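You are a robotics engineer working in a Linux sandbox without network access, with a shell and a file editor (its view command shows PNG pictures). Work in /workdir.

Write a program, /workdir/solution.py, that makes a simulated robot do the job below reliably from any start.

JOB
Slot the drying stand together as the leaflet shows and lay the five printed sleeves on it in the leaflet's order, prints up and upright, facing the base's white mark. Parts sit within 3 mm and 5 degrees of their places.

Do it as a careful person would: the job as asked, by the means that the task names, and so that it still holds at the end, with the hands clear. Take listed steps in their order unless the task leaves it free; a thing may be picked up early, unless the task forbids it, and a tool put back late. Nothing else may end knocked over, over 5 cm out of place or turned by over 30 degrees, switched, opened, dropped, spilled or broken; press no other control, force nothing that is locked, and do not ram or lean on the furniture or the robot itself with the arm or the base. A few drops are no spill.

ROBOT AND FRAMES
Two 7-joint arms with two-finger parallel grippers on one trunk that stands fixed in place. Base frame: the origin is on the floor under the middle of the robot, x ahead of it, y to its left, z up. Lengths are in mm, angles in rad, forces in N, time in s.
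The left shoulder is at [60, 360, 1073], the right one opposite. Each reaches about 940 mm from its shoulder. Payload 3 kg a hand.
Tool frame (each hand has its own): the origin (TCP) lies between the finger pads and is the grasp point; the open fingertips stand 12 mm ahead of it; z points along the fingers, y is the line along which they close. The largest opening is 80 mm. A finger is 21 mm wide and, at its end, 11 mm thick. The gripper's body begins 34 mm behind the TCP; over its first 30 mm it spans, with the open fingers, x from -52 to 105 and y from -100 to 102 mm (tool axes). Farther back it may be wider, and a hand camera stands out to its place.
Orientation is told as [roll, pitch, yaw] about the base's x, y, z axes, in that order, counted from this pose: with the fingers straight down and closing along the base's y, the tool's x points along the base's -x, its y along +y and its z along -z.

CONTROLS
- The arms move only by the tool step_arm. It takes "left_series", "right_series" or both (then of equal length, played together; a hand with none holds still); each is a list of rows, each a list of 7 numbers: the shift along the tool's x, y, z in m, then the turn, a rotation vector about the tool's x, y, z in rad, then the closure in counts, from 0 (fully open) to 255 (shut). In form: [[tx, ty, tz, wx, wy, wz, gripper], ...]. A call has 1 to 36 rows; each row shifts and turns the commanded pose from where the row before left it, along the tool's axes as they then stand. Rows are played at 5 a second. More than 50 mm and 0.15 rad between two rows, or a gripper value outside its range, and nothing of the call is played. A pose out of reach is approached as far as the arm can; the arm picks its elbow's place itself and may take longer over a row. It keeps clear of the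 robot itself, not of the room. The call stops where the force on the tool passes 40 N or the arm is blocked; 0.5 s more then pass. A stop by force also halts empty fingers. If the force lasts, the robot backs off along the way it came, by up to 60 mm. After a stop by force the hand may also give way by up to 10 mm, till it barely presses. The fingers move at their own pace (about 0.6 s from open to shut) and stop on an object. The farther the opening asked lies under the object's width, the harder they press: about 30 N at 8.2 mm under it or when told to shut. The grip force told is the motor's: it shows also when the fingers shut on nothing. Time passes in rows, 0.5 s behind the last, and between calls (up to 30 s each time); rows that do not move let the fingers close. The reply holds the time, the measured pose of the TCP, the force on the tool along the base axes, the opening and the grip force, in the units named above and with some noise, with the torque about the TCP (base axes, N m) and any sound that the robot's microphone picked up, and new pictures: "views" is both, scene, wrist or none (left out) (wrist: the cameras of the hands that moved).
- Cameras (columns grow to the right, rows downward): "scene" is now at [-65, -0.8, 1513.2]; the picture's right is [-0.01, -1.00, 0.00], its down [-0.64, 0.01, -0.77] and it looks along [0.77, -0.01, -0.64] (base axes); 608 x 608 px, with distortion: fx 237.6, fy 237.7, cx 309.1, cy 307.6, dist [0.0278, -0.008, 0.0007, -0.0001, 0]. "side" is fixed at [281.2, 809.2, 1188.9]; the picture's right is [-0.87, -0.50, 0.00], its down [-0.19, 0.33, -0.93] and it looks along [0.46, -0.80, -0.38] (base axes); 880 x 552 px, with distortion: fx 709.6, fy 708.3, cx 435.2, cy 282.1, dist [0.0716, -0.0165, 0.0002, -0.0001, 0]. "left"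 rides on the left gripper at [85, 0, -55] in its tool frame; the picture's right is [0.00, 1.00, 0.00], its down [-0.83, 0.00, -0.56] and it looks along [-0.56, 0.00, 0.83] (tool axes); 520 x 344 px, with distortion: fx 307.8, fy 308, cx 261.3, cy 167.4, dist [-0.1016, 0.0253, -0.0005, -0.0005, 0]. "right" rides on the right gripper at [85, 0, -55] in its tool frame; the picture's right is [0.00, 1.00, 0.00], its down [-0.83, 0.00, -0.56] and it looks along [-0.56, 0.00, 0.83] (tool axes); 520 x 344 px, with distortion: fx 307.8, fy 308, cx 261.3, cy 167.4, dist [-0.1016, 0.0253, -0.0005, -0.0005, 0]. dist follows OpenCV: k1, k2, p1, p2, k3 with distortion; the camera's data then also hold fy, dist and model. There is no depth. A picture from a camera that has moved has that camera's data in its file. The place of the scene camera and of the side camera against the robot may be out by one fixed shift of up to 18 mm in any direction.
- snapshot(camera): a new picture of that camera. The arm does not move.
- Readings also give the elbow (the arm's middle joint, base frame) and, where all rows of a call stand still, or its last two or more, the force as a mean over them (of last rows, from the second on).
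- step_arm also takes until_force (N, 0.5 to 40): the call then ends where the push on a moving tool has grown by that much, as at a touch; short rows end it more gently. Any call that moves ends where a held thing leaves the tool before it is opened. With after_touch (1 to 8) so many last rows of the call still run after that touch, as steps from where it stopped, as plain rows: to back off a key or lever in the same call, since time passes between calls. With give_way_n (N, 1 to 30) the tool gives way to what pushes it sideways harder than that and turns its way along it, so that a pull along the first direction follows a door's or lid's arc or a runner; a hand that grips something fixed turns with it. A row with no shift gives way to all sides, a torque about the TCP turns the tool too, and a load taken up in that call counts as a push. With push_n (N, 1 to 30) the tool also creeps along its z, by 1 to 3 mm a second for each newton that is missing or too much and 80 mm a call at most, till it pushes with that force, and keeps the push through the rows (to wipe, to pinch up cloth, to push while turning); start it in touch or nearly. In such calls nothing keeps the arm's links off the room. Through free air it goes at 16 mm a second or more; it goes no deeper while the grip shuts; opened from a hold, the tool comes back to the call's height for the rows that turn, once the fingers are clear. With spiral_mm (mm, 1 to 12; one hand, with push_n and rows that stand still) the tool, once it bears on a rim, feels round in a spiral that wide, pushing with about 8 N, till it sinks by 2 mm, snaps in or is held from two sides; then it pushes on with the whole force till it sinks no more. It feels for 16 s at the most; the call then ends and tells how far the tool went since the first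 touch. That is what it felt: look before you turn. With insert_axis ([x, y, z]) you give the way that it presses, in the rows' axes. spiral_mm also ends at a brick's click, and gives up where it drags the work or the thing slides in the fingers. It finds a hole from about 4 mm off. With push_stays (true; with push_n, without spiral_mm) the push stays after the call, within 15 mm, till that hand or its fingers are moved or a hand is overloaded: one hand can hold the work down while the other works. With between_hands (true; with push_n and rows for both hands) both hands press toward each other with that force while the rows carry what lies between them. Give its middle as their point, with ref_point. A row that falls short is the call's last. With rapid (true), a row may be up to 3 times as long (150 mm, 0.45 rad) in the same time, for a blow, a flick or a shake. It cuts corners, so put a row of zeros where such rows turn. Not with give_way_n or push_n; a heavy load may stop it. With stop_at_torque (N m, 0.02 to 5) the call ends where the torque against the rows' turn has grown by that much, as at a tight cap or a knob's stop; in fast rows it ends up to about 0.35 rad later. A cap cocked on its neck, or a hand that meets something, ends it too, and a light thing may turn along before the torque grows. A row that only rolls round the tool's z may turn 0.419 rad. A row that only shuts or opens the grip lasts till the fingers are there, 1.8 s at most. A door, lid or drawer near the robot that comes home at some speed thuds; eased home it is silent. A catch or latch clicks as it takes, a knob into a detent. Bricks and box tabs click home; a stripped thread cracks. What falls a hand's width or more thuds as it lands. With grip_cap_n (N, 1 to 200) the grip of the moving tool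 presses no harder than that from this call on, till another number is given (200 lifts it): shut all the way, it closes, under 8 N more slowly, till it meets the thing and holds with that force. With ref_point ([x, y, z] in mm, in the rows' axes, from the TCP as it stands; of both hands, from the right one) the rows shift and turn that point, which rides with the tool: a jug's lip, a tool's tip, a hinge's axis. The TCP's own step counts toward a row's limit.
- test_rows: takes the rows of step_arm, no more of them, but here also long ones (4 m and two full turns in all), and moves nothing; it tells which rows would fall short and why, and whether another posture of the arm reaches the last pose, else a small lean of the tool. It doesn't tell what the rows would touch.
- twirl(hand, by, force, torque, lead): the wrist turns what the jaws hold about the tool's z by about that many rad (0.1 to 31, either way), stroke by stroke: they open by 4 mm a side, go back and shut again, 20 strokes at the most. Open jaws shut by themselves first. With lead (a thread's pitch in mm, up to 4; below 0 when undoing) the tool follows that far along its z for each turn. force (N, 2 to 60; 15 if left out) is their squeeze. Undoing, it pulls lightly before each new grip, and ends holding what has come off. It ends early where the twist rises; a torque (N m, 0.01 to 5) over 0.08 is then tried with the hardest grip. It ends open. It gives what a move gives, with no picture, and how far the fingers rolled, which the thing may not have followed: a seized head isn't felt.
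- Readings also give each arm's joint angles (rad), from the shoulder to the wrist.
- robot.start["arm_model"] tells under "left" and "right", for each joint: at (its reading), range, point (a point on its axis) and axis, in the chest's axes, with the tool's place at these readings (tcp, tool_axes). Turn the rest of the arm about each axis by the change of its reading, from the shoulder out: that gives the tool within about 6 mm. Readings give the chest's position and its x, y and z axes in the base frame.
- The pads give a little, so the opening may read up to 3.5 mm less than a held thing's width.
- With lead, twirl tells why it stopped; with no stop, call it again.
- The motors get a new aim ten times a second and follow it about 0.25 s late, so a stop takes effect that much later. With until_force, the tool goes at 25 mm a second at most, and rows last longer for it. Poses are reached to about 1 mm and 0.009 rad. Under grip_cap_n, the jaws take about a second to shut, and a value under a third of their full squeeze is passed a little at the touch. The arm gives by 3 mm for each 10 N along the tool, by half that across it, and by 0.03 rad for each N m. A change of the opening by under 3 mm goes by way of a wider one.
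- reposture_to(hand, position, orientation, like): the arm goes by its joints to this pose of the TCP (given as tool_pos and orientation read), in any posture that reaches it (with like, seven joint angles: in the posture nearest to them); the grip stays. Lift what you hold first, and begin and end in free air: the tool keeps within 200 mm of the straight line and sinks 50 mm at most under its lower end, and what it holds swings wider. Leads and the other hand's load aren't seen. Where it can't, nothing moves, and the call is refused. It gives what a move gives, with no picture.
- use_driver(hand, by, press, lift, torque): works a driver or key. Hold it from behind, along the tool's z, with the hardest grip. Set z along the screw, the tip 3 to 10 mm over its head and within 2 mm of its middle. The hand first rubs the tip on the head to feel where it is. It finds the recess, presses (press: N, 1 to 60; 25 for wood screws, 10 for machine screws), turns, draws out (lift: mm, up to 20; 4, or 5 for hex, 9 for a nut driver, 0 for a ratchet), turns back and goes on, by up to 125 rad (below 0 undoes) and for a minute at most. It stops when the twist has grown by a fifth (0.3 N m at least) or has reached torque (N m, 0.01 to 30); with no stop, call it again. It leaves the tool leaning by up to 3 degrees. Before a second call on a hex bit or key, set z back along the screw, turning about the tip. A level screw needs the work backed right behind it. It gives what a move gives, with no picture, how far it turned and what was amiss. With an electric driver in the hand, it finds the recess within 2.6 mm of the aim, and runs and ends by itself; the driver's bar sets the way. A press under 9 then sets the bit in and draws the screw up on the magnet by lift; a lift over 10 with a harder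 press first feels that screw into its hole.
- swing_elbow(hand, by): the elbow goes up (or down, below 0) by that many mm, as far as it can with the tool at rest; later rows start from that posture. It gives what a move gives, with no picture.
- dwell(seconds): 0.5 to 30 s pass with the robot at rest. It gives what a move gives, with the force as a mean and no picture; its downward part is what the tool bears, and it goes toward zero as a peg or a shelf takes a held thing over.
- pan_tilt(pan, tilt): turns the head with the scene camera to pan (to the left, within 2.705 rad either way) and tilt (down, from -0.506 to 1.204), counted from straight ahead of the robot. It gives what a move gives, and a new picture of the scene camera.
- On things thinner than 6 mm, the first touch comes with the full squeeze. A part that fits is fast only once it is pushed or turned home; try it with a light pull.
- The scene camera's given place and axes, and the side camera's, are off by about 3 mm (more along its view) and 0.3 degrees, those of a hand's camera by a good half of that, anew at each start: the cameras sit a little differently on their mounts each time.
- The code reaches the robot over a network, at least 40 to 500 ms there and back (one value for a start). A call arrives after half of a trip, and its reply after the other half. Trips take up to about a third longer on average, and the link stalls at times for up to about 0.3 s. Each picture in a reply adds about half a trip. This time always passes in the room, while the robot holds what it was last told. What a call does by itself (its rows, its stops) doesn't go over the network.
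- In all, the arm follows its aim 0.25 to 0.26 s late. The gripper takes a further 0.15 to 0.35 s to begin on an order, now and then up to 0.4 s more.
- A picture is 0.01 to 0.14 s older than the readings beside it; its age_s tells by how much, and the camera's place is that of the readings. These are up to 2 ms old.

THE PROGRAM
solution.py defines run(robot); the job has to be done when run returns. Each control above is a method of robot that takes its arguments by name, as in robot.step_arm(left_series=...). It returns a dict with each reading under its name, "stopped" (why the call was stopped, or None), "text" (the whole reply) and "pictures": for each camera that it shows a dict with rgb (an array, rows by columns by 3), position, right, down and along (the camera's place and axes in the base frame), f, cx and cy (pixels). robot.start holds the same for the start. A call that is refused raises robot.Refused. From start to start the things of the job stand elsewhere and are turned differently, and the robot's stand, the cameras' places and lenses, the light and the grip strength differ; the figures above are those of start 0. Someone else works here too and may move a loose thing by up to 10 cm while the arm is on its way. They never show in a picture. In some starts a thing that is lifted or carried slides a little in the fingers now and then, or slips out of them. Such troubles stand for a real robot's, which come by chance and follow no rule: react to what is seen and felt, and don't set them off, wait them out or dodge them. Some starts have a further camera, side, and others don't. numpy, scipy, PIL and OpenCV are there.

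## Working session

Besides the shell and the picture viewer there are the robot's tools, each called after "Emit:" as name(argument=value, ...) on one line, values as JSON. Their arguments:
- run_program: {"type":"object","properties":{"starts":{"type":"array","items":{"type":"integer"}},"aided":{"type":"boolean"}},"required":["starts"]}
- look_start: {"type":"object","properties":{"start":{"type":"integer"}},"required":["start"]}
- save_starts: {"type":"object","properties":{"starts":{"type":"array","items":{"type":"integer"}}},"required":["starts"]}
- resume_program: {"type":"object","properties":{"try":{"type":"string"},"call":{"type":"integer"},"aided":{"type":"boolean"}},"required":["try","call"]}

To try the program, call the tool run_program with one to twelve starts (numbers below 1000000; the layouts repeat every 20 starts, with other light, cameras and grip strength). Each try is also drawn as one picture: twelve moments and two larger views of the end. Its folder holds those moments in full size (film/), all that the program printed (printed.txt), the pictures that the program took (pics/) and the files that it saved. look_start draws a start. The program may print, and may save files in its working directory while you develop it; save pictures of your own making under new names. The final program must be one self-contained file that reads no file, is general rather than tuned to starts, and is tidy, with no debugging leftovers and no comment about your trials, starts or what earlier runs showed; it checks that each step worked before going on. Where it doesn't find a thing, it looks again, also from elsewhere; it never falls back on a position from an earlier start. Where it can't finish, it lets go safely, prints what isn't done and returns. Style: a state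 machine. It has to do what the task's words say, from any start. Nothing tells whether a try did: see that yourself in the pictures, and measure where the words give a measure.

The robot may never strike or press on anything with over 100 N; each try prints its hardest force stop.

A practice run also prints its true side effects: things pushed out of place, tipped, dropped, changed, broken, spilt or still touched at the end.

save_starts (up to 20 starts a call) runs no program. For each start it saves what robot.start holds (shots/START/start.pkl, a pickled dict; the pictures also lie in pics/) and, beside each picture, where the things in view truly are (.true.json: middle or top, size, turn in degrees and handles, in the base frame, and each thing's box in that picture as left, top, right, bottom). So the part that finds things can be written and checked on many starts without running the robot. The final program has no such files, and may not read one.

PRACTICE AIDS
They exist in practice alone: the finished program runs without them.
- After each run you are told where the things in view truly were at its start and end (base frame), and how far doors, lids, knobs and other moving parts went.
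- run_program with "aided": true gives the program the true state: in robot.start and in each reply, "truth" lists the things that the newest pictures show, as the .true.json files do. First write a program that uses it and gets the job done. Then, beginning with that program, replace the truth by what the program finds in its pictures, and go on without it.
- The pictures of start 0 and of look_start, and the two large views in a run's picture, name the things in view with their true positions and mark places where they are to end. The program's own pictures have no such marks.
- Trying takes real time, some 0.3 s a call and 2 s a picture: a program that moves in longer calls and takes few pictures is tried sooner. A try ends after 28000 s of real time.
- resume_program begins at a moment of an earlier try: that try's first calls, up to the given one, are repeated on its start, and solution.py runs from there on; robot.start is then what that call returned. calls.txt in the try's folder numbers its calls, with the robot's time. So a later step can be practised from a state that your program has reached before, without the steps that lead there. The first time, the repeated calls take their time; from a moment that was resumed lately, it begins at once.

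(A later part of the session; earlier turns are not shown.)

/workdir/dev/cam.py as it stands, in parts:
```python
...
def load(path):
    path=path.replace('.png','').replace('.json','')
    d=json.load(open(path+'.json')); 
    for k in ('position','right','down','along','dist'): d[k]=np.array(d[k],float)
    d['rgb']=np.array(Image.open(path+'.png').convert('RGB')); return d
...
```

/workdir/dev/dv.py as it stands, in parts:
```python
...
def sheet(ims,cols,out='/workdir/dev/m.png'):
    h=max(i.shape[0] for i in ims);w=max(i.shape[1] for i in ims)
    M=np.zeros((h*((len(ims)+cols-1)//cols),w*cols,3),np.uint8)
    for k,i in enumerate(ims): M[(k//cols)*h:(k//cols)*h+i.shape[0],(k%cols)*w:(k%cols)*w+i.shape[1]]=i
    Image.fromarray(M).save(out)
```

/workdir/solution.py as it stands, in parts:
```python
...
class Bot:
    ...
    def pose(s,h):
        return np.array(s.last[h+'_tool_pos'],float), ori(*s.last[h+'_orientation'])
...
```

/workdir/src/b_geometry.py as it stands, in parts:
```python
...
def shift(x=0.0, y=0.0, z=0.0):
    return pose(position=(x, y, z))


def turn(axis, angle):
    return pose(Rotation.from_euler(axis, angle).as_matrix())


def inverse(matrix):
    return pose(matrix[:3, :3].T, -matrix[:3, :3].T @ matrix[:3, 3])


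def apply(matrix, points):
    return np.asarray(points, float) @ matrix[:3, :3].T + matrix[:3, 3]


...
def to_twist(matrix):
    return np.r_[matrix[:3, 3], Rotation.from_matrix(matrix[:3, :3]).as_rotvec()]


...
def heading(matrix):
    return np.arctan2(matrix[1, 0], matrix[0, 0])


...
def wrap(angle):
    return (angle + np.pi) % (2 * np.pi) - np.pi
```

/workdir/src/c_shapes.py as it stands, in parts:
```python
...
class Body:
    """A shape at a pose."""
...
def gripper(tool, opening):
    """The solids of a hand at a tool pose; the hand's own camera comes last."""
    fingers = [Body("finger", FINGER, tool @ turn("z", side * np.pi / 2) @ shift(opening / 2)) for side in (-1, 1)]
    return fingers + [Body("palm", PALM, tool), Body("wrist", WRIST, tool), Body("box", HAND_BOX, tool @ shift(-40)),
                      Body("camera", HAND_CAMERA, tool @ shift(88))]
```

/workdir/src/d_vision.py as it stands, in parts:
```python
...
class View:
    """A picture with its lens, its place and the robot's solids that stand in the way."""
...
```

```bash
cd /workdir; cat > /tmp/c2.py <<'E'
exec(open('/workdir/dev/dv.py').read())
R0=np.diag([-1.,1,-1])
def toolpose(r,h): return pose(Rotation.from_euler('xyz',r[h+'_orientation']).as_matrix()@R0,r[h+'_tool_pos'])
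for s in (2,7):
    D=pickle.load(open(f'runs/007_start{s}/calib.pkl','rb'))
    for h in ('left','right'):
        print(s,h)
        for e in D['log']:
            if e['cam']!=h: continue
            tool=toolpose(e['read'],h); v=View(h,e['pic'],{})
            d=v.told[:3,3]-apply(tool,[85,0,-55])
            _a=np.arctan2(0.5633,0.8263)
            CR=np.array([[0,1,0],[-np.cos(_a),0,-np.sin(_a)],[-np.sin(_a),0,np.cos(_a)]]).T
            rv=Rotation.from_matrix(v.told[:3,:3]@(tool[:3,:3]@CR).T).as_rotvec()
            print('  ',e['tag'],tool[:3,3].round(0),np.array(e['read'][h+'_orientation']).round(2),'base d',d.round(2),'tool d',(tool[:3,:3].T@d).round(2),'rot',(rv*1e3).round(1), e['pic'].get('age_s'))
print(e['pic'].keys()); print(e['read'].keys()); print(e['pic']['position'],e['pic']['right'],e['read']['right_orientation'])
E
python3 /tmp/c2.py; cat solution.py | tail -40
```

```text
2 left
   base [ 471.  105. 1003.] [-0.   0.3  0. ] base d [ 1.09  0.68 -0.19] tool d [-1.1   0.68 -0.14] rot [-0.3  0.3  1. ] 0.039
   base [404. 105. 905.] [ 0.   -0.25 -0.  ] base d [1.26 1.12 0.14] tool d [-1.26  1.12  0.18] rot [-1.   0.9 -0.5] 0.035
   base [484. 125. 875.] [-0.   0.  -0.8] base d [ 1.24  1.25 -0.5 ] tool d [0.03 1.76 0.49] rot [0.9 0.4 0.5] 0.036
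   base [504.  97. 976.] [ 0.    0.45 -1.56] base d [1.21 1.06 0.2 ] tool d [1.03 1.22 0.28] rot [ 0.7 -0.5 -0.7] 0.052
   base [503. 211. 924.] [-0.   -0.2  -1.56] base d [ 1.23  0.83 -0.52] tool d [0.91 1.24 0.34] rot [ 2.  -0.2 -0.9] 0.034
   base [524. 134. 913.] [-0.   0.1 -2.2] base d [1.24 1.22 0.11] tool d [1.72 0.28 0.06] rot [ 0.1 -2.   0.5] 0.042
   base [504. 105. 898.] [-0.   0.3  0.7] base d [1.4  1.01 0.01] tool d [-1.64 -0.14 -0.52] rot [-0.4  1.6 -0.3] 0.048
   rack [ 505.  408. 1079.] [0.  0.4 0. ] base d [ 1.14  1.06 -0.04] tool d [-1.07  1.06 -0.4 ] rot [-0.9  1.5  0.3] 0.027
   rack [458. 409. 990.] [-0.   0.1  0. ] base d [ 1.42  1.49 -0.19] tool d [-1.44  1.48  0.04] rot [-0.2  0.7 -0.2] 0.038
   rack [ 474.  470. 1016.] [ 0.   0.1 -0.9] base d [ 1.27  1.3  -0.01] tool d [0.22 1.8  0.03] rot [0.3 0.8 0.1] 0.038
   rack [ 473.  347. 1016.] [0.  0.1 0.9] base d [1.07 1.18 0.05] tool d [-1.58 -0.1  -0.2 ] rot [-2.1 -0.  -0.3] 0.038
2 right
   base [ 469.  105. 1004.] [0.  0.3 0. ] base d [-0.35  0.08  0.04] tool d [0.35 0.08 0.07] rot [-0.6  0.2 -0.6] 0.027
   base [403. 104. 906.] [-0.   -0.25  0.  ] base d [-0.27 -0.11 -0.14] tool d [ 0.29 -0.11  0.08] rot [ 0.3  1.3 -0.4] 0.023
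   base [482.  84. 876.] [0.  0.  0.8] base d [-0.54  0.03 -0.2 ] tool d [0.36 0.41 0.2 ] rot [-2.3  0.2 -1. ] 0.034
   base [503. 112. 976.] [0.   0.45 1.57] base d [-0.28 -0.23 -0.44] tool d [0.01 0.28 0.49] rot [-0.6 -0.6  0.7] 0.041
   base [502.  -2. 925.] [ 0.   -0.2   1.57] base d [-0.25 -0.   -0.31] tool d [0.07 0.25 0.3 ] rot [-2.6 -1.5  0.4] 0.023
   base [523.  76. 914.] [0.  0.1 2.2] base d [-0.59 -0.19  0.17] tool d [-0.18  0.59 -0.18] rot [-1.1 -1.  -0.5] 0.048
   base [503. 104. 899.] [ 0.   0.3 -0.7] base d [-0.49 -0.04 -0.16] tool d [ 0.28 -0.35  0.26] rot [0.1 0.7 0.3] 0.044
   sleeves [ 512. -205. 1048.] [ 0.    0.4  -0.01] base d [-0.48 -0.09  0.17] tool d [ 0.51 -0.09  0.03] rot [-0.7  1.1  0.8] 0.026
   sleeves [ 466. -205.  960.] [0.  0.1 0. ] base d [-0.35 -0.14 -0.33] tool d [ 0.32 -0.14  0.36] rot [-0.3  1.7 -0.1] 0.037
   sleeves [ 482. -267.  987.] [0.  0.1 0.9] base d [-0.51 -0.2  -0.29] tool d [0.44 0.27 0.34] rot [-1.8  0.3 -0.1] 0.024
   sleeves [ 482. -143.  987.] [-0.   0.1 -0.9] base d [-0.25 -0.12 -0.15] tool d [ 0.05 -0.27  0.16] rot [-0.1  1.  -1.4] 0.055
7 left
   base [ 557.  -60. 1004.] [0.  0.3 0. ] base d [-1.21  1.13  0.11] tool d [1.18 1.13 0.26] rot [-0.1  2.1  0.9] 0.038
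   base [489. -62. 907.] [-0.   -0.25 -0.  ] base d [-1.2   1.25  0.15] tool d [ 1.13  1.24 -0.44] rot [1.2 3.7 0.7] 0.035
   base [570. -42. 877.] [-0.  -0.  -0.8] base d [-1.06  1.29  0.07] tool d [ 1.66  0.15 -0.07] rot [ 2.1  2.9 -0.5] 0.024
   base [589. -71. 976.] [-0.    0.44 -1.57] base d [-0.88  1.15 -0.13] tool d [ 0.98 -0.87  0.62] rot [1.9 3.  1.7] 0.032
   base [587.  44. 925.] [ 0.   -0.19 -1.57] base d [-0.8   1.19 -0.08] tool d [ 1.18 -0.8  -0.15] rot [1.2 1.  0.6] 0.039
   base [611. -35. 915.] [-0.   0.1 -2.2] base d [-0.88  1.32 -0.41] tool d [ 0.51 -1.49  0.47] rot [0.4 1.5 0.2] 0.045
   base [590. -61. 900.] [-0.   0.3  0.7] base d [-1.24  1.26 -0.06] tool d [0.11 1.76 0.1 ] rot [ 0.7  3.  -0.9] 0.029
   rack [ 560.  261. 1080.] [0.  0.4 0. ] base d [-1.08  1.01 -0.13] tool d [0.94 1.02 0.54] rot [ 1.4  2.2 -0. ] 0.033
   rack [514. 260. 993.] [0.  0.1 0. ] base d [-1.18  1.33 -0.09] tool d [1.16 1.33 0.21] rot [0.4 3.5 0.4] 0.031
   rack [ 529.  323. 1018.] [-0.    0.11 -0.9 ] base d [-1.12  1.18  0.04] tool d [ 1.61 -0.14  0.14] rot [1.8 1.8 0.1] 0.027
   rack [ 528.  200. 1017.] [0.  0.1 0.9] base d [-1.25  1.12  0.27] tool d [-0.07  1.67 -0.27] rot [-0.9  2.  -0.1] 0.051
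7 right
   base [ 555.  -64. 1003.] [-0.   0.3 -0. ] base d [-0.1  -0.48 -0.23] tool d [ 0.02 -0.48  0.25] rot [1.9 4.  0.2] 0.026
   base [489. -61. 904.] [ 0.   -0.25  0.  ] base d [ 0.23 -0.5   0.13] tool d [-0.25 -0.5  -0.07] rot [-0.8  4.3  0. ] 0.046
   base [569. -82. 876.] [-0.   0.   0.8] base d [ 0.38 -0.34 -0.07] tool d [-0.02 -0.51  0.07] rot [0.3 1.5 0.1] 0.039
   base [590. -55. 977.] [0.   0.45 1.58] base d [ 0.17 -0.3  -0.04] tool d [ 0.25 -0.17  0.17] rot [ 0.7  1.8 -1.7] 0.034
   base [ 591. -170.  925.] [ 0.   -0.2   1.57] base d [-0.14 -0.63 -0.12] tool d [ 0.64  0.14 -0.01] rot [-0.4  0.4 -0.1] 0.024
   base [612. -91. 914.] [0.  0.1 2.2] base d [ 0.16 -0.28  0.05] tool d [ 0.32  0.03 -0.02] rot [-1.2  1.   1.5] 0.04
   base [589. -62. 899.] [ 0.   0.3 -0.7] base d [ 0.12 -0.52  0.03] tool d [-0.4  -0.32 -0.16] rot [1.  2.2 0.3] 0.027
   sleeves [ 544. -364. 1049.] [ 0.   0.4 -0. ] base d [-0.11 -0.35 -0.02] tool d [ 0.1  -0.35  0.06] rot [0.7 3.3 1. ] 0.032
   sleeves [ 499. -363.  961.] [-0.   0.1 -0. ] base d [-0.09 -0.81 -0.05] tool d [ 0.08 -0.81  0.06] rot [0.2 3.5 0.8] 0.037
   sleeves [ 514. -424.  986.] [-0.   0.1  0.9] base d [ 0.37 -0.44 -0.35] tool d [ 0.08 -0.56  0.36] rot [ 0.5  3.2 -1. ] 0.045
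   sleeves [ 514. -303.  987.] [ 0.   0.1 -0.9] base d [-0.08 -0.3  -0.41] tool d [-0.23 -0.25  0.39] rot [0.8 1.3 1.2] 0.037
dict_keys(['position', 'right', 'down', 'along', 'f', 'cx', 'cy', 'fy', 'dist', 'model', 'age_s', 'rgb'])
dict_keys(['stopped', 'text', 't', 'left_tool_pos', 'left_orientation', 'left_force', 'left_mean force', 'left_torque', 'left_opening', 'left_gripper_force', 'left_joint angles', 'left_elbow', 'right_tool_pos', 'right_orientation', 'right_force', 'right_mean force', 'right_torque', 'right_opening', 'right_gripper_force', 'right_joint angles', 'right_elbow', "right joints allow a turn about the tool's z of", 'chest position', 'chest axes', 'head pan, tilt', 'truth'])
[ 464.7 -241.  1049.7] [ 0.782  0.623 -0.001] [0.0, 0.1, -0.899]
        if grip is not None: s.grip[h]=grip
        rows+=[[0]*6+[s.grip[h]]]*still
        s.cmd[h]=(p,R)
        for i in range(0,len(rows),36):
            s.last=s.r.step_arm(**{h+'_series':rows[i:i+36]},views='none',**k)
            if s.last['stopped']: print('STOP',h,s.last['stopped']); s.cmd[h]=s.pose(h); break
        q,Q=s.pose(h)
        if not quiet: print('move',h,np.round(p,1),'err',np.round(q-p,1),np.round(Rot.from_matrix(Q@R.T).as_rotvec(),4),'F',s.last[h+'_force'],s.last[h+'_torque'],'open',s.last[h+'_opening'],'t',s.last['t'])
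        return s.last
    def jaw(s,h,mm=None,count=None,**k):
        s.grip[h]=count if count is not None else int(round((80-mm)/80*255))
        s.last=s.r.step_arm(**{h+'_series':[[0,0,0,0,0,0,s.grip[h]]]*4},views='none',**k)
        print('jaw',h,s.last[h+'_opening'],s.last[h+'_gripper_force'],s.last[h+'_force'],s.last[h+'_torque'],s.last[h+'_tool_pos'])
    def snap(s,c):
        s.shot=s.r.snapshot(camera=c); return s.shot['pictures'][c]
    def view(s,h,target,dist,R,snap=True):
        cam=np.array(target,float)-dist*(R@CAM_R)[:,2]
        s.move(h,cam-R@CAM_P,R)
        if snap: return s.snap(h)
def things(r,name): return [t for t in r['truth'] if t['name']==name]
def run(robot):
    b=Bot(robot); T={t['name']:t for t in robot.start['truth']}; log=[]
    def shot(h,tag,target,dist,R):
        cam=np.array(target,float)-dist*(R@CAM_R)[:,2]
        b.move(h,cam-R@CAM_P,R,quiet=True,still=3)
        p=b.snap(h); log.append(dict(tag=tag,cam=h,pic=p,read={k:v for k,v in b.last.items() if k not in('pictures',)}))
    B=np.array(T['stand base']['centre']); B[2]=766
    S=np.array(T['slat board']['centre']); S[2]=790
    V=np.array(T['sleeve board']['centre']); V[2]=760
    b.move('left',[400,480,1050],ori(),quiet=True); b.move('right',[400,-480,1050],ori(),quiet=True)
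    log.append(dict(tag='scene',cam='scene',pic=b.snap('scene'),read=dict(b.last)))
    print(robot.test_rows(left_series=[[-0.3,0,0.2,0,0,0,0],[-0.3,0,0,0,0,0,0]]))
    print(robot.test_rows(left_series=[[-0.1,0,0.1,0,0,0,0]]))
    for h,s in (('left',1),('right',-1)):
        for yaw,pitch,d in ((0,0.3,330),(0,-0.25,260),(-0.8,0.0,200),(-1.57,0.45,300),(-1.57,-0.2,280),(-2.2,0.1,240),(0.7,0.3,220)):
            shot(h,'base',B,d,Rz(s*yaw)@ori(0,pitch,0))
        for yaw,pitch,d in ((0,0.4,380),(0,0.1,300),(-0.9,0.1,330),(0.9,0.1,330)):
            shot(h,'rack' if h=='left' else 'sleeves',S if h=='left' else V,d,Rz(s*yaw)@ori(0,pitch,0))
        b.move(h,[400,s*480,1050],ori(),quiet=True)
    pickle.dump(dict(log=log,truth=robot.start['truth']),open('calib.pkl','wb'))
```

```bash
cd /workdir; cat > /tmp/c3.py <<'E'
exec(open('/workdir/dev/dv.py').read())
R0=np.diag([-1.,1,-1])
def toolpose(r,h): return pose(Rotation.from_euler('xyz',r[h+'_orientation']).as_matrix()@R0,r[h+'_tool_pos'])
for s in (2,7,13,18):
    D=pickle.load(open(f'runs/007_start{s}/calib.pkl','rb')); T={t['name']:t for t in D['truth']}
    t=T['stand base']; print(s,'truth',t['centre'],t['yaw'])
    for h in ('left','right'):
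        mounts={'left':np.eye(4),'right':np.eye(4)}
        views=[];dd=[]
        for e in D['log']:
            if e['tag']!='base' or e['cam']!=h: continue
            tool=toolpose(e['read'],h)
            v=View(h,e['pic'],mounts,gripper(tool,e['read'][h+'_opening'])[:2]); views.append(v); dd.append(v.told[:3,3]-apply(tool,[85,0,-55]))
        base=Body('base',BASE,shift(*t['centre'][:2],766)@turn('z',np.radians(t['yaw'])))
        sd=fit(views,{base:[10,10,10,0.02,0.02,0.1]},cameras=[h],reaches=(8,6,4,3,2,2,2,2))
        print(' ',h,'base',base.pose[:3,3],np.degrees(heading(base.pose)).round(2),'up',base.pose[:2,2]*1e3,'mount',(to_twist(mounts[h])*[1,1,1,1e3,1e3,1e3]).round(1),'cam-tcp',np.mean(dd,0).round(2))
        out=[]
        for v in views:
            b=Body('b',BASE,base.pose.copy()); fit([v],{b:[5,5,5,0,0,0.1]},reaches=(3,2,2))
            out.append(str(np.r_[b.pose[:3,3]-base.pose[:3,3],1e3*wrap(heading(b.pose)-heading(base.pose))].round(1)))
        print('     ',*out)
E
python3 /tmp/c3.py
```

```text
2 truth [503.0, 105.0, 753.0] -90.0
  left base [504.101 106.06  766.854] -89.86 up [ 0.458 -0.343] mount [ 2.5  0.7 -0.1  0.6  0.6  1.1] cam-tcp [ 1.24  1.02 -0.11]
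      [ 0.1 -0.1 -0.1 -0.5] [-0.  -0.1  0.1  0.4] [-0.   0.1  0.  -0. ] [0.1 0.  0.2 0.3] [-0.   0.1 -0.1 -1.3] [-0.   0.  -0.   0.3] [-0.1  0.   0.  -0.1]
  right base [502.502 104.926 767.386] -89.72 up [1.158 1.152] mount [ 0.   0.5 -1.7  1.4  1.4  0.6] cam-tcp [-0.4  -0.07 -0.15]
      [ 0.1  0.3  0.2 -0.2] [ 0.  -0.2  0.   0.1] [-0.1  0.   0.1  0.1] [ 0.2 -0.1 -0.2 -0.4] [-0.  -0.4 -0.2  0.1] [-0.1 -0.1  0.1 -1. ] [-0.1  0.   0.1  0. ]
7 truth [589.0, -63.0, 753.0] -91.0
  left base [587.746 -61.712 766.717] -90.85 up [ 2.139 -0.149] mount [-0.8  0.4  1.4 -0.4  4.4  0. ] cam-tcp [-1.04  1.23 -0.05]
      [-0.1  0.1  0.1 -0. ] [ 0.1 -0.  -0.2  0.3] [ 0.1 -0.2 -0.   0.6] [-0.2  0.   0.1 -0.4] [ 0.1 -0.1 -0.  -0.7] [ 0.  -0.1  0.1 -0.3] [ 0.   0.1  0.1 -0.1]
  right base [588.696 -63.26  766.681] -91.09 up [ 1.771 -1.63 ] mount [ 1.  -1.5 -1.9 -2.4 -0.8  4.8] cam-tcp [ 0.12 -0.43 -0.04]
      [-0.2 -0.1 -0.3 -0.3] [ 0.1 -0.2 -0.3  0.5] [ 0.1  0.1 -0.  -0.2] [ 0.1  0.1  0.1 -0.5] [-0.  -0.2  0.2 -0.6] [-0.1 -0.3  0.3 -1. ] [ 0.1 -0.   0.   0.7]
13 truth [556.0, -6.0, 753.0] -86.0
  left base [557.065  -7.008 766.637] -85.85 up [3.902 1.93 ] mount [-0.5  0.   1.3  2.3  6.5 -4.1] cam-tcp [ 1.53 -0.26 -0.07]
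      [-0.   0.  -0.1 -0.1] [ 0.3 -0.  -0.6 -0.6] [-0.1  0.1  0.1  1.1] [-0.1 -0.1  0.  -0.4] [ 0.   0.   0.3 -0.5] [0.1 0.  0.3 0.4] [ 0.  -0.1 -0.4 -0.4]
  right base [555.296  -6.344 767.055] -85.98 up [2.489 1.663] mount [-0.9  0.2  4.6 -2.2  1.8 -6.5] cam-tcp [-0.35  0.2  -0.06]
      [-0.1 -0.1  0.1 -0. ] [ 0.2  0.  -0.4 -0.4] [0.1 0.1 0.  0.1] [ 0.   0.1  0.1 -0.8] [ 0.   0.1 -0.1 -0.3] [-0.  -0.2 -0.  -1.2] [ 0.1 -0.1  0.3 -0. ]
18 truth [574.0, 60.0, 753.0] 88.0
  left base [574.886  61.227 766.527] 88.28 up [-0.658  0.177] mount [ 1.9  1.4 -5.9  0.2  3.  -3.3] cam-tcp [ 0.88  1.58 -0.17]
      [ 0.1 -0.1 -0.3  0.8] [0.2 0.2 0.  0.8] [-0.  -0.3  0.2  0.8] [ 0.1 -0.1  0.1  0.7] [ 0.   0.1 -0.2 -0.2] [-0.   0.1  0.   0.3] [-0.1 -0.1 -0.   0.7]
  right base [573.509  59.563 766.966] 88.25 up [-1.82   0.208] mount [ 0.8  0.2  0.9  0.8  1.  -3.2] cam-tcp [-0.37 -0.21 -0.07]
      [-0.  -0.  -0.2  0. ] [ 0.1 -0.   0.3  1.1] [-0.1 -0.1 -0.1 -0.2] [ 0.   0.1  0.  -0.2] [ 0.  -0.2 -0.1 -1.6] [-0.   0.  -0.1 -0.2] [0.1 0.1 0.  0.4]
```

```bash
cd /workdir; cat > /tmp/c4.py <<'E'
exec(open('/workdir/dev/dv.py').read())
R0=np.diag([-1.,1,-1])
_a=np.arctan2(0.5633,0.8263)
CAM=pose(np.array([[0,1,0],[-np.cos(_a),0,-np.sin(_a)],[-np.sin(_a),0,np.cos(_a)]]).T,[85,0,-55])
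def toolpose(r,h): return pose(Rotation.from_euler('xyz',r[h+'_orientation']).as_matrix()@R0,r[h+'_tool_pos'])
for s in (2,7,13,18):
    D=pickle.load(open(f'runs/007_start{s}/calib.pkl','rb')); T={t['name']:t for t in D['truth']}
    t=T['stand base']; print(s,'truth',t['centre'],t['yaw'])
    for h in ('left','right'):
      for mode in (0,1,0.5):
        mounts={'left':np.eye(4),'right':np.eye(4)}
        views=[];dd=[];noms=[]
        for e in D['log']:
            if e['tag']!='base' or e['cam']!=h: continue
            tool=toolpose(e['read'],h)
            v=View(h,e['pic'],mounts,gripper(tool,e['read'][h+'_opening'])[:2]); views.append(v); n=tool@CAM; noms.append(n)
            dd.append(np.r_[v.told[:3,3]-n[:3,3],Rotation.from_matrix(v.told[:3,:3]@n[:3,:3].T).as_rotvec()])
        m=np.mean(dd,0)
        for v,n,d in zip(views,noms,dd):
            r=(d-m)*mode
            v.told=pose(Rotation.from_rotvec(r[3:]).as_matrix()@n[:3,:3],n[:3,3]+r[:3])
        base=Body('base',BASE,shift(*t['centre'][:2],766)@turn('z',np.radians(t['yaw'])))
        sd=fit(views,{base:[10,10,10,0.02,0.02,0.1]},cameras=[h],reaches=(8,6,4,3,2,2,2,2))
        out=[]
        for v in views:
            b=Body('b',BASE,base.pose.copy()); fit([v],{b:[5,5,5,0,0,0.1]},reaches=(3,2,2))
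            out.append(np.r_[b.pose[:3,3]-base.pose[:3,3],1e3*wrap(heading(b.pose)-heading(base.pose))])
        print(' ',h,mode,'base',base.pose[:3,3].round(2),np.degrees(heading(base.pose)).round(2),'up',(base.pose[:2,2]*1e3).round(1),'mount',(to_twist(mounts[h])*[1,1,1,1e3,1e3,1e3]).round(1),'std',np.std(out,0).round(2))
E
python3 /tmp/c4.py
```

```text
2 truth [503.0, 105.0, 753.0] -90.0
  left 0 base [502.63 105.18 766.92] -90.0 up [-0.5  0.7] mount [ 2.8  0.4 -0.1  0.9 -0.9  2.6] std [0.1  0.13 0.24 0.76]
  left 1 base [502.88 104.97 766.96] -89.85 up [ 0.4 -0. ] mount [ 2.4  0.7 -0.1  0.6  0.7  0.9] std [0.05 0.09 0.09 0.56]
  left 0.5 base [502.76 105.07 766.99] -89.9 up [-0.   0.2] mount [ 2.6  0.6 -0.1  0.8  0.1  1.4] std [0.06 0.06 0.12 0.58]
  right 0 base [502.75 105.02 767.69] -89.77 up [ 0.4 -0.2] mount [ 0.3  0.1 -1.8  1.   0.1  1.2] std [0.12 0.19 0.12 0.76]
  right 1 base [502.86 105.2  767.48] -89.74 up [1.3 0.1] mount [ 0.1  0.4 -1.6  1.2  1.1  1. ] std [0.12 0.21 0.11 0.38]
  right 0.5 base [502.8  105.12 767.58] -89.76 up [0.9 0. ] mount [ 0.2  0.3 -1.7  1.1  0.5  1.2] std [0.1  0.16 0.06 0.46]
7 truth [589.0, -63.0, 753.0] -91.0
  left 0 base [589.21 -62.99 767.26] -91.25 up [-0.5  0.1] mount [0.  0.4 1.1 0.5 1.7 6.3] std [0.17 0.12 0.08 1.05]
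  left 1 base [589.34 -63.21 766.85] -90.93 up [-0.2  0.1] mount [-0.8  0.6  1.5  0.7  4.2  1. ] std [0.04 0.06 0.11 0.41]
  left 0.5 base [589.27 -63.09 767.04] -91.09 up [-0.3  0.2] mount [-0.4  0.5  1.3  0.7  2.9  3.5] std [0.08 0.06 0.04 0.67]
  right 0 base [589.22 -63.12 767.45] -90.6 up [1.7 1.3] mount [-0.4  0.2 -2.3  3.2  3.6 -2.8] std [0.12 0.26 0.1  0.77]
  right 1 base [589.09 -62.87 766.99] -90.93 up [-0.7 -0.3] mount [ 0.7 -1.1 -2.1 -1.3  0.4  2.3] std [0.08 0.15 0.11 0.42]
  right 0.5 base [589.15 -62.98 767.23] -90.78 up [0.4 0.5] mount [ 0.1 -0.5 -2.2  0.9  2.  -0.3] std [0.04 0.11 0.07 0.46]
13 truth [556.0, -6.0, 753.0] -86.0
  left 0 base [555.81  -6.31 766.62] -86.18 up [ 1.5 -1.3] mount [-0.1  0.3  1.2  5.6  5.9  0.8] std [0.19 0.08 0.11 0.7 ]
  left 1 base [556.03  -6.53 766.96] -86.22 up [ 1.2 -0. ] mount [0.1 0.5 1.  3.7 4.8 0.7] std [0.11 0.06 0.14 0.47]
  left 0.5 base [555.93  -6.4  766.91] -86.18 up [ 1.6 -0.3] mount [0.  0.5 1.  4.6 5.3 0.4] std [0.12 0.07 0.1  0.5 ]
  right 0 base [555.95  -6.44 767.65] -86.15 up [1.3 1.2] mount [-0.6  0.7  4.2  0.7  0.8 -5.6] std [0.12 0.1  0.12 0.74]
  right 1 base [556.07  -6.12 767.11] -86.12 up [ 0.3 -0. ] mount [-0.6  0.2  4.8 -1.7  1.2 -5.8] std [0.1  0.12 0.14 0.48]
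  right 0.5 base [556.02  -6.28 767.37] -86.15 up [0.8 0.7] mount [-0.6  0.5  4.5 -0.5  0.9 -5.5] std [0.11 0.08 0.09 0.49]
18 truth [574.0, 60.0, 753.0] 88.0
  left 0 base [573.72  60.03 767.13] 88.37 up [-1.2  0.3] mount [ 1.7  1.  -6.5 -0.   4.2 -5.5] std [0.1  0.13 0.21 0.52]
  left 1 base [574.01  59.74 766.75] 88.13 up [-0.7 -0.2] mount [ 2.2  1.4 -6.   0.2  2.3 -1.7] std [0.09 0.14 0.16 0.4 ]
  left 0.5 base [573.86  59.89 766.92] 88.26 up [-0.9 -0. ] mount [ 1.9  1.2 -6.3 -0.   3.3 -3.7] std [0.07 0.12 0.16 0.36]
  right 0 base [573.94  59.83 766.12] 88.17 up [-1.1  0.3] mount [ 1.1  0.3  1.8  3.9  0.2 -3.3] std [0.18 0.17 0.14 1.15]
  right 1 base [574.05  59.97 767.03] 88.2 up [-2.6 -0.6] mount [ 0.8  0.3  1.   1.3  1.1 -3.3] std [0.06 0.1  0.17 0.76]
  right 0.5 base [574.    59.9  766.61] 88.15 up [-1.5 -0.1] mount [ 1.   0.2  1.4  2.3  0.5 -2.6] std [0.09 0.06 0.11 0.94]
```

```bash
cd /workdir; cat > /tmp/v.py <<'E'
exec(open('/workdir/dev/dv.py').read())
ims=[]
for s in (2,7,13):
    D=pickle.load(open(f'runs/007_start{s}/calib.pkl','rb'))
    L=D['log']
    ims+=[np.ascontiguousarray(e['pic']['rgb'][::-1,::-1]) for e in (L[8],L[1],L[19])]
sheet(ims,3)
ims=[pickle.load(open(f'runs/007_start{s}/calib.pkl','rb'))['log'][0]['pic']['rgb'][150:450,60:560] for s in (2,7,13,18)]
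sheet([cv2.resize(i,None,fx=1.5,fy=1.5) for i in ims],2,'dev/m2.png')
E
python3 /tmp/v.py
```

```text
(no output)
```

View /workdir/dev/m.png

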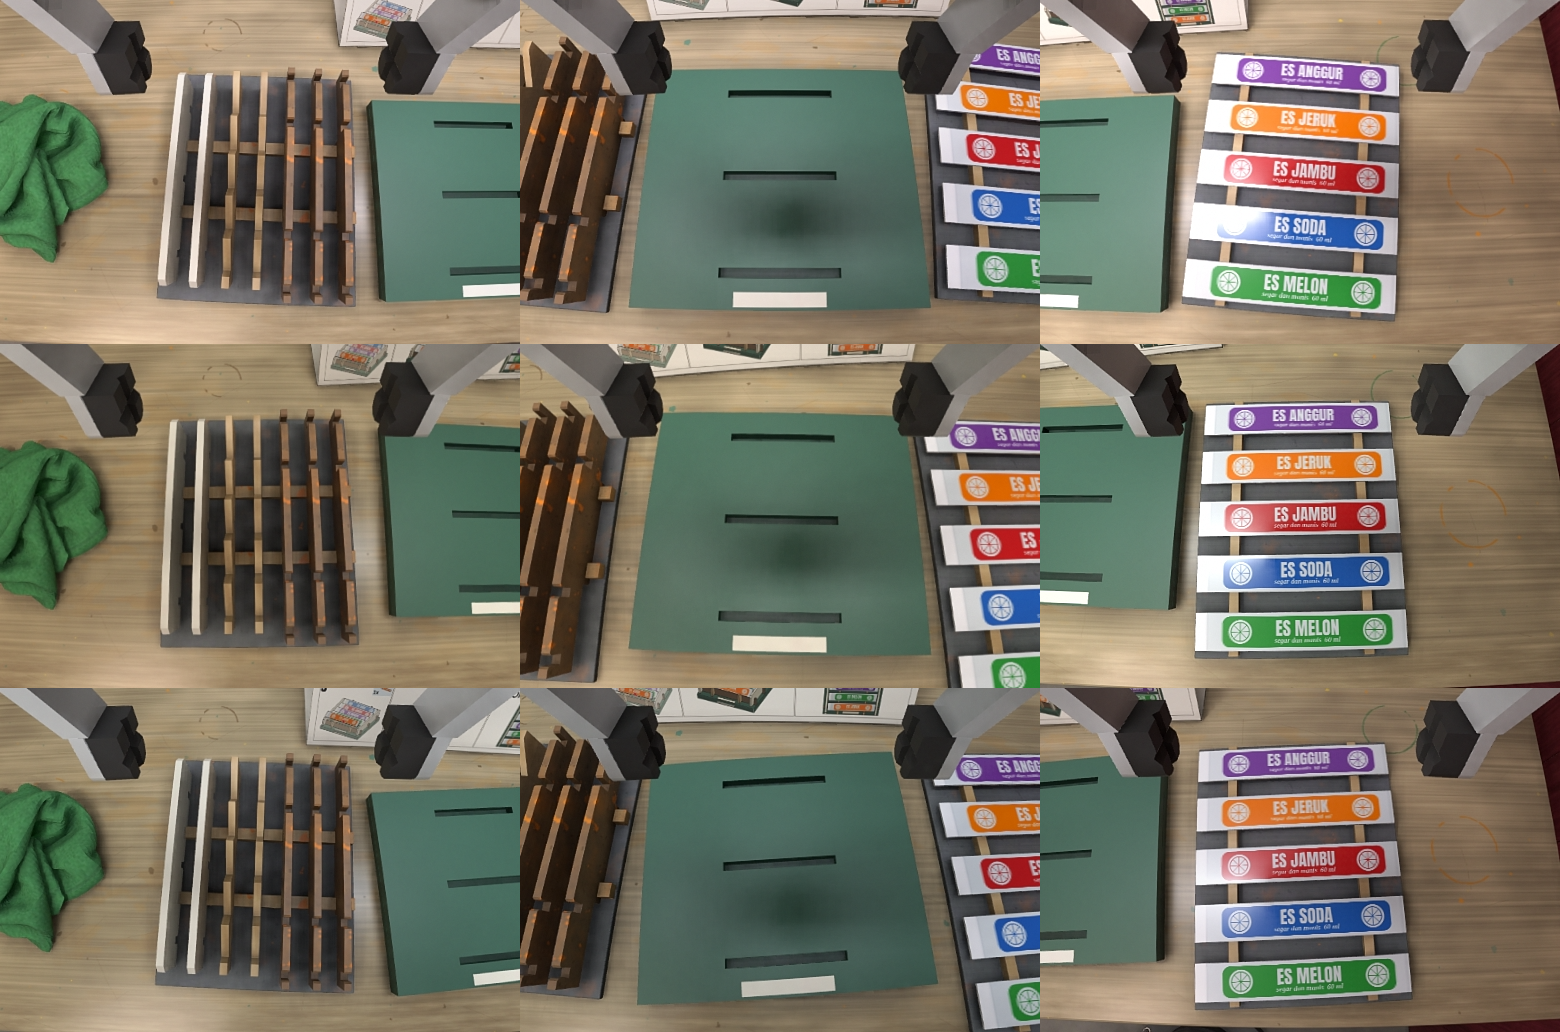

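View /workdir/dev/m2.png

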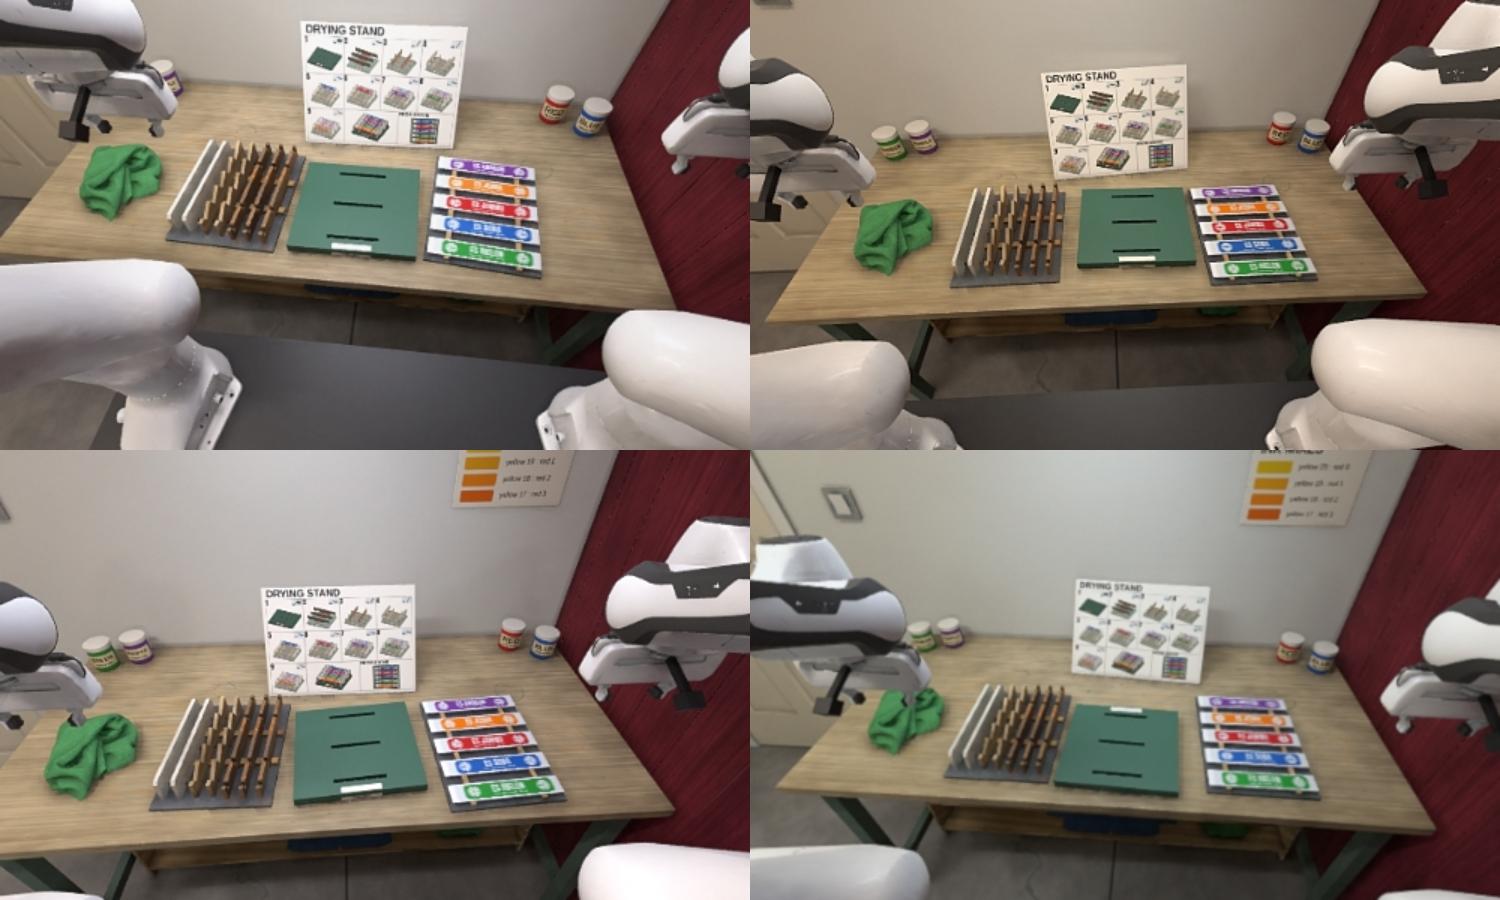

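```bash
cd /workdir; cat > /tmp/l.py <<'E'
exec(open('/workdir/dev/dv.py').read())
for s in range(20):
    T={}
    for f in glob.glob(f'shots/{s}/pics/*.true.json'):
        d=json.load(open(f)); d=d if isinstance(d,list) else d.get('things',d)
        for t in d: T[(t['name'],tuple(t['centre']))]=t
    g=lambda n:[t for k,t in T.items() if k[0]==n]
    f=lambda t:f"{t['centre'][0]:.0f},{t['centre'][1]:.0f},{t['yaw']:.0f}"
    r=g('slat board')[0]; Rk=shift(*r['centre'][:2])@turn('z',np.radians(r['yaw']))
    sl=sorted([apply(inverse(Rk),t['centre'])[:2].round(0).tolist() for n in('cross bearer','toothed rail','side guard') for t in g(n)],key=lambda p:p[1])
    print(s,'base',f(g('stand base')[0]),'rack',f(r),'slv',f(g('sleeve board')[0]),'leaf',*[f(t)+f" {t['size']} {t['centre'][2]}" for t in g('leaflet')], sl if s<4 else '')
print(g('leaflet'))
S=pickle.load(open('shots/3/start.pkl','rb')); 
for j in S['arm_model']['left']['joints'] if 'joints' in S['arm_model']['left'] else [S['arm_model']['left']]: print(j)
E
python3 /tmp/l.py; python3 -c "
from PIL import Image; print(Image.open('/workdir/dev/leaf.png').size)"; python3 -c "import cv2,scipy,numpy;print(cv2.__version__,scipy.__version__,numpy.__version__)"; ls runs/004_start14/pics | head -40
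```

```text
0 base 730,-9,-4 rack 762,310,-90 slv 775,-326,-93 leaf [[36.0, 0.0], [72.0, -0.0], [108.0, -0.0], [-36.0, 0.0], [0.0, 0.0], [-108.0, 0.0], [-72.0, 0.0]]
1 base 459,39,-91 rack 462,360,-90 slv 460,-264,-90 leaf 798,74,-92 [420.0, 193.0, 265.0] 873.0 [[36.0, 0.0], [72.0, 0.0], [108.0, 0.0], [-36.0, 0.0], [0.0, 0.0], [-108.0, 0.0], [-72.0, 0.0]]
2 base 503,105,-90 rack 523,409,-92 slv 532,-205,-95 leaf 840,80,-88 [420.0, 193.0, 265.0] 873.0 [[71.0, -1.0], [35.0, 0.0], [107.0, -0.0], [0.0, 0.0], [-108.0, 0.0], [-72.0, 0.0], [-36.0, 1.0]]
3 base 598,-50,-91 rack 621,260,-90 slv 614,-382,-87 leaf 928,-23,-92 [420.0, 193.0, 265.0] 873.0 [[108.0, -1.0], [36.0, -0.0], [72.0, -0.0], [-36.0, 0.0], [0.0, 0.0], [-108.0, 0.0], [-72.0, 0.0]]
4 base 671,104,-88 rack 676,405,-90 slv 657,-235,-90 leaf 
5 base 486,113,-90 rack 462,410,-90 slv 469,-223,-88 leaf 788,82,-90 [420.0, 193.0, 265.0] 873.0 
6 base 687,-1,-92 rack 669,313,-87 slv 654,-337,-92 leaf 
7 base 589,-63,-91 rack 578,262,-89 slv 564,-364,-89 leaf 
8 base 564,-60,-93 rack 562,260,-90 slv 586,-369,-92 leaf 913,-23,-90 [420.0, 193.0, 265.0] 873.0 
9 base 497,-46,-86 rack 512,260,-90 slv 524,-384,-92 leaf 824,-38,-87 [420.0, 193.0, 265.0] 873.0 
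10 base 594,147,-92 rack 603,458,-91 slv 634,-175,-95 leaf 
11 base 565,96,-86 rack 562,410,-90 slv 590,-210,-90 leaf 
12 base 591,154,-90 rack 578,456,-92 slv 562,-168,-85 leaf 
13 base 556,-6,-86 rack 577,306,-92 slv 549,-326,-87 leaf 862,23,-91 [420.0, 193.0, 265.0] 873.0 
14 base 517,-2,-93 rack 512,310,-90 slv 499,-337,-93 leaf 841,-9,-88 [420.0, 193.0, 265.0] 873.0 
15 base 480,60,-88 rack 462,360,-90 slv 474,-259,-90 leaf 793,67,-84 [420.0, 193.0, 265.0] 873.0 
16 base 469,64,-89 rack 462,360,-90 slv 455,-249,-96 leaf 781,51,-86 [420.0, 193.0, 265.0] 873.0 
17 base 528,101,-91 rack 512,409,-92 slv 507,-237,-94 leaf 845,126,-86 [420.0, 193.0, 265.0] 873.0 
18 base 574,60,88 rack 612,360,-90 slv 623,-281,-90 leaf 
19 base 496,104,-91 rack 512,410,-90 slv 511,-219,-99 leaf 858,99,-84 [420.0, 193.0, 265.0] 873.0 
[{'name': 'leaflet', 'centre': [858.0, 99.0, 873.0], 'size': [420.0, 193.0, 265.0], 'yaw': -84.0, 'tilt': 0, 'foot_top_z': [740.0, 1005.0], 'box': [-11, 187, 221, 355]}]
{'at': [0.38624, 0.16755, 0.06562, 2.01603, -0.01361, 0.95853, 0.4592], 'range': [[-2.86234, 2.86234], [-1.72788, 1.72788], [-2.86234, 2.86234], [0.10472, 3.03687], [-2.86234, 2.86234], [-0.57596, 3.12414], [-3.64774, 2.07694]], 'point': [[60.0, 360.0, 0.0], [60.0, 360.0, 0.0], [108.8, 340.1, 311.6], [182.0, 304.5, 297.8], [506.7, 145.4, 144.6], [506.7, 145.4, 144.6], [585.6, 106.5, 37.6]], 'axis': [[0.0, 0.0, -1.0], [0.3768, 0.9263, 0.0], [-0.1545, 0.0629, -0.986], [0.4358, 0.9, -0.0109], [-0.7337, 0.3623, 0.5748], [0.4429, 0.8966, 0.0002], [-0.0001, -0.0002, 1.0]], 'slides': [False, False, False, False, False, False, False], 'tcp': [585.6, 106.5, -62.4], 'tool_axes': [[-1.0, -0.0004, -0.0001], [-0.0004, 1.0, 0.0002], [0.0001, 0.0002, -1.0]]}
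(1320, 1080)
4.12.0 1.16.1 2.3.5
000_left.json
000_left.png
000_right.json
000_right.png
000_scene.json
000_scene.png
000_side.json
000_side.png
003_left.json
003_left.png
006_left.json
006_left.png
008_left.json
008_left.png
010_left.json
010_left.png
013_left.json
013_left.png
015_left.json
015_left.png
017_left.json
017_left.png
021_left.json
021_left.png
024_left.json
024_left.png
026_left.json
026_left.png
030_left.json
030_left.png
033_left.json
033_left.png
036_left.json
036_left.png
038_right.json
038_right.png
041_right.json
041_right.png
043_right.json
043_right.png
```

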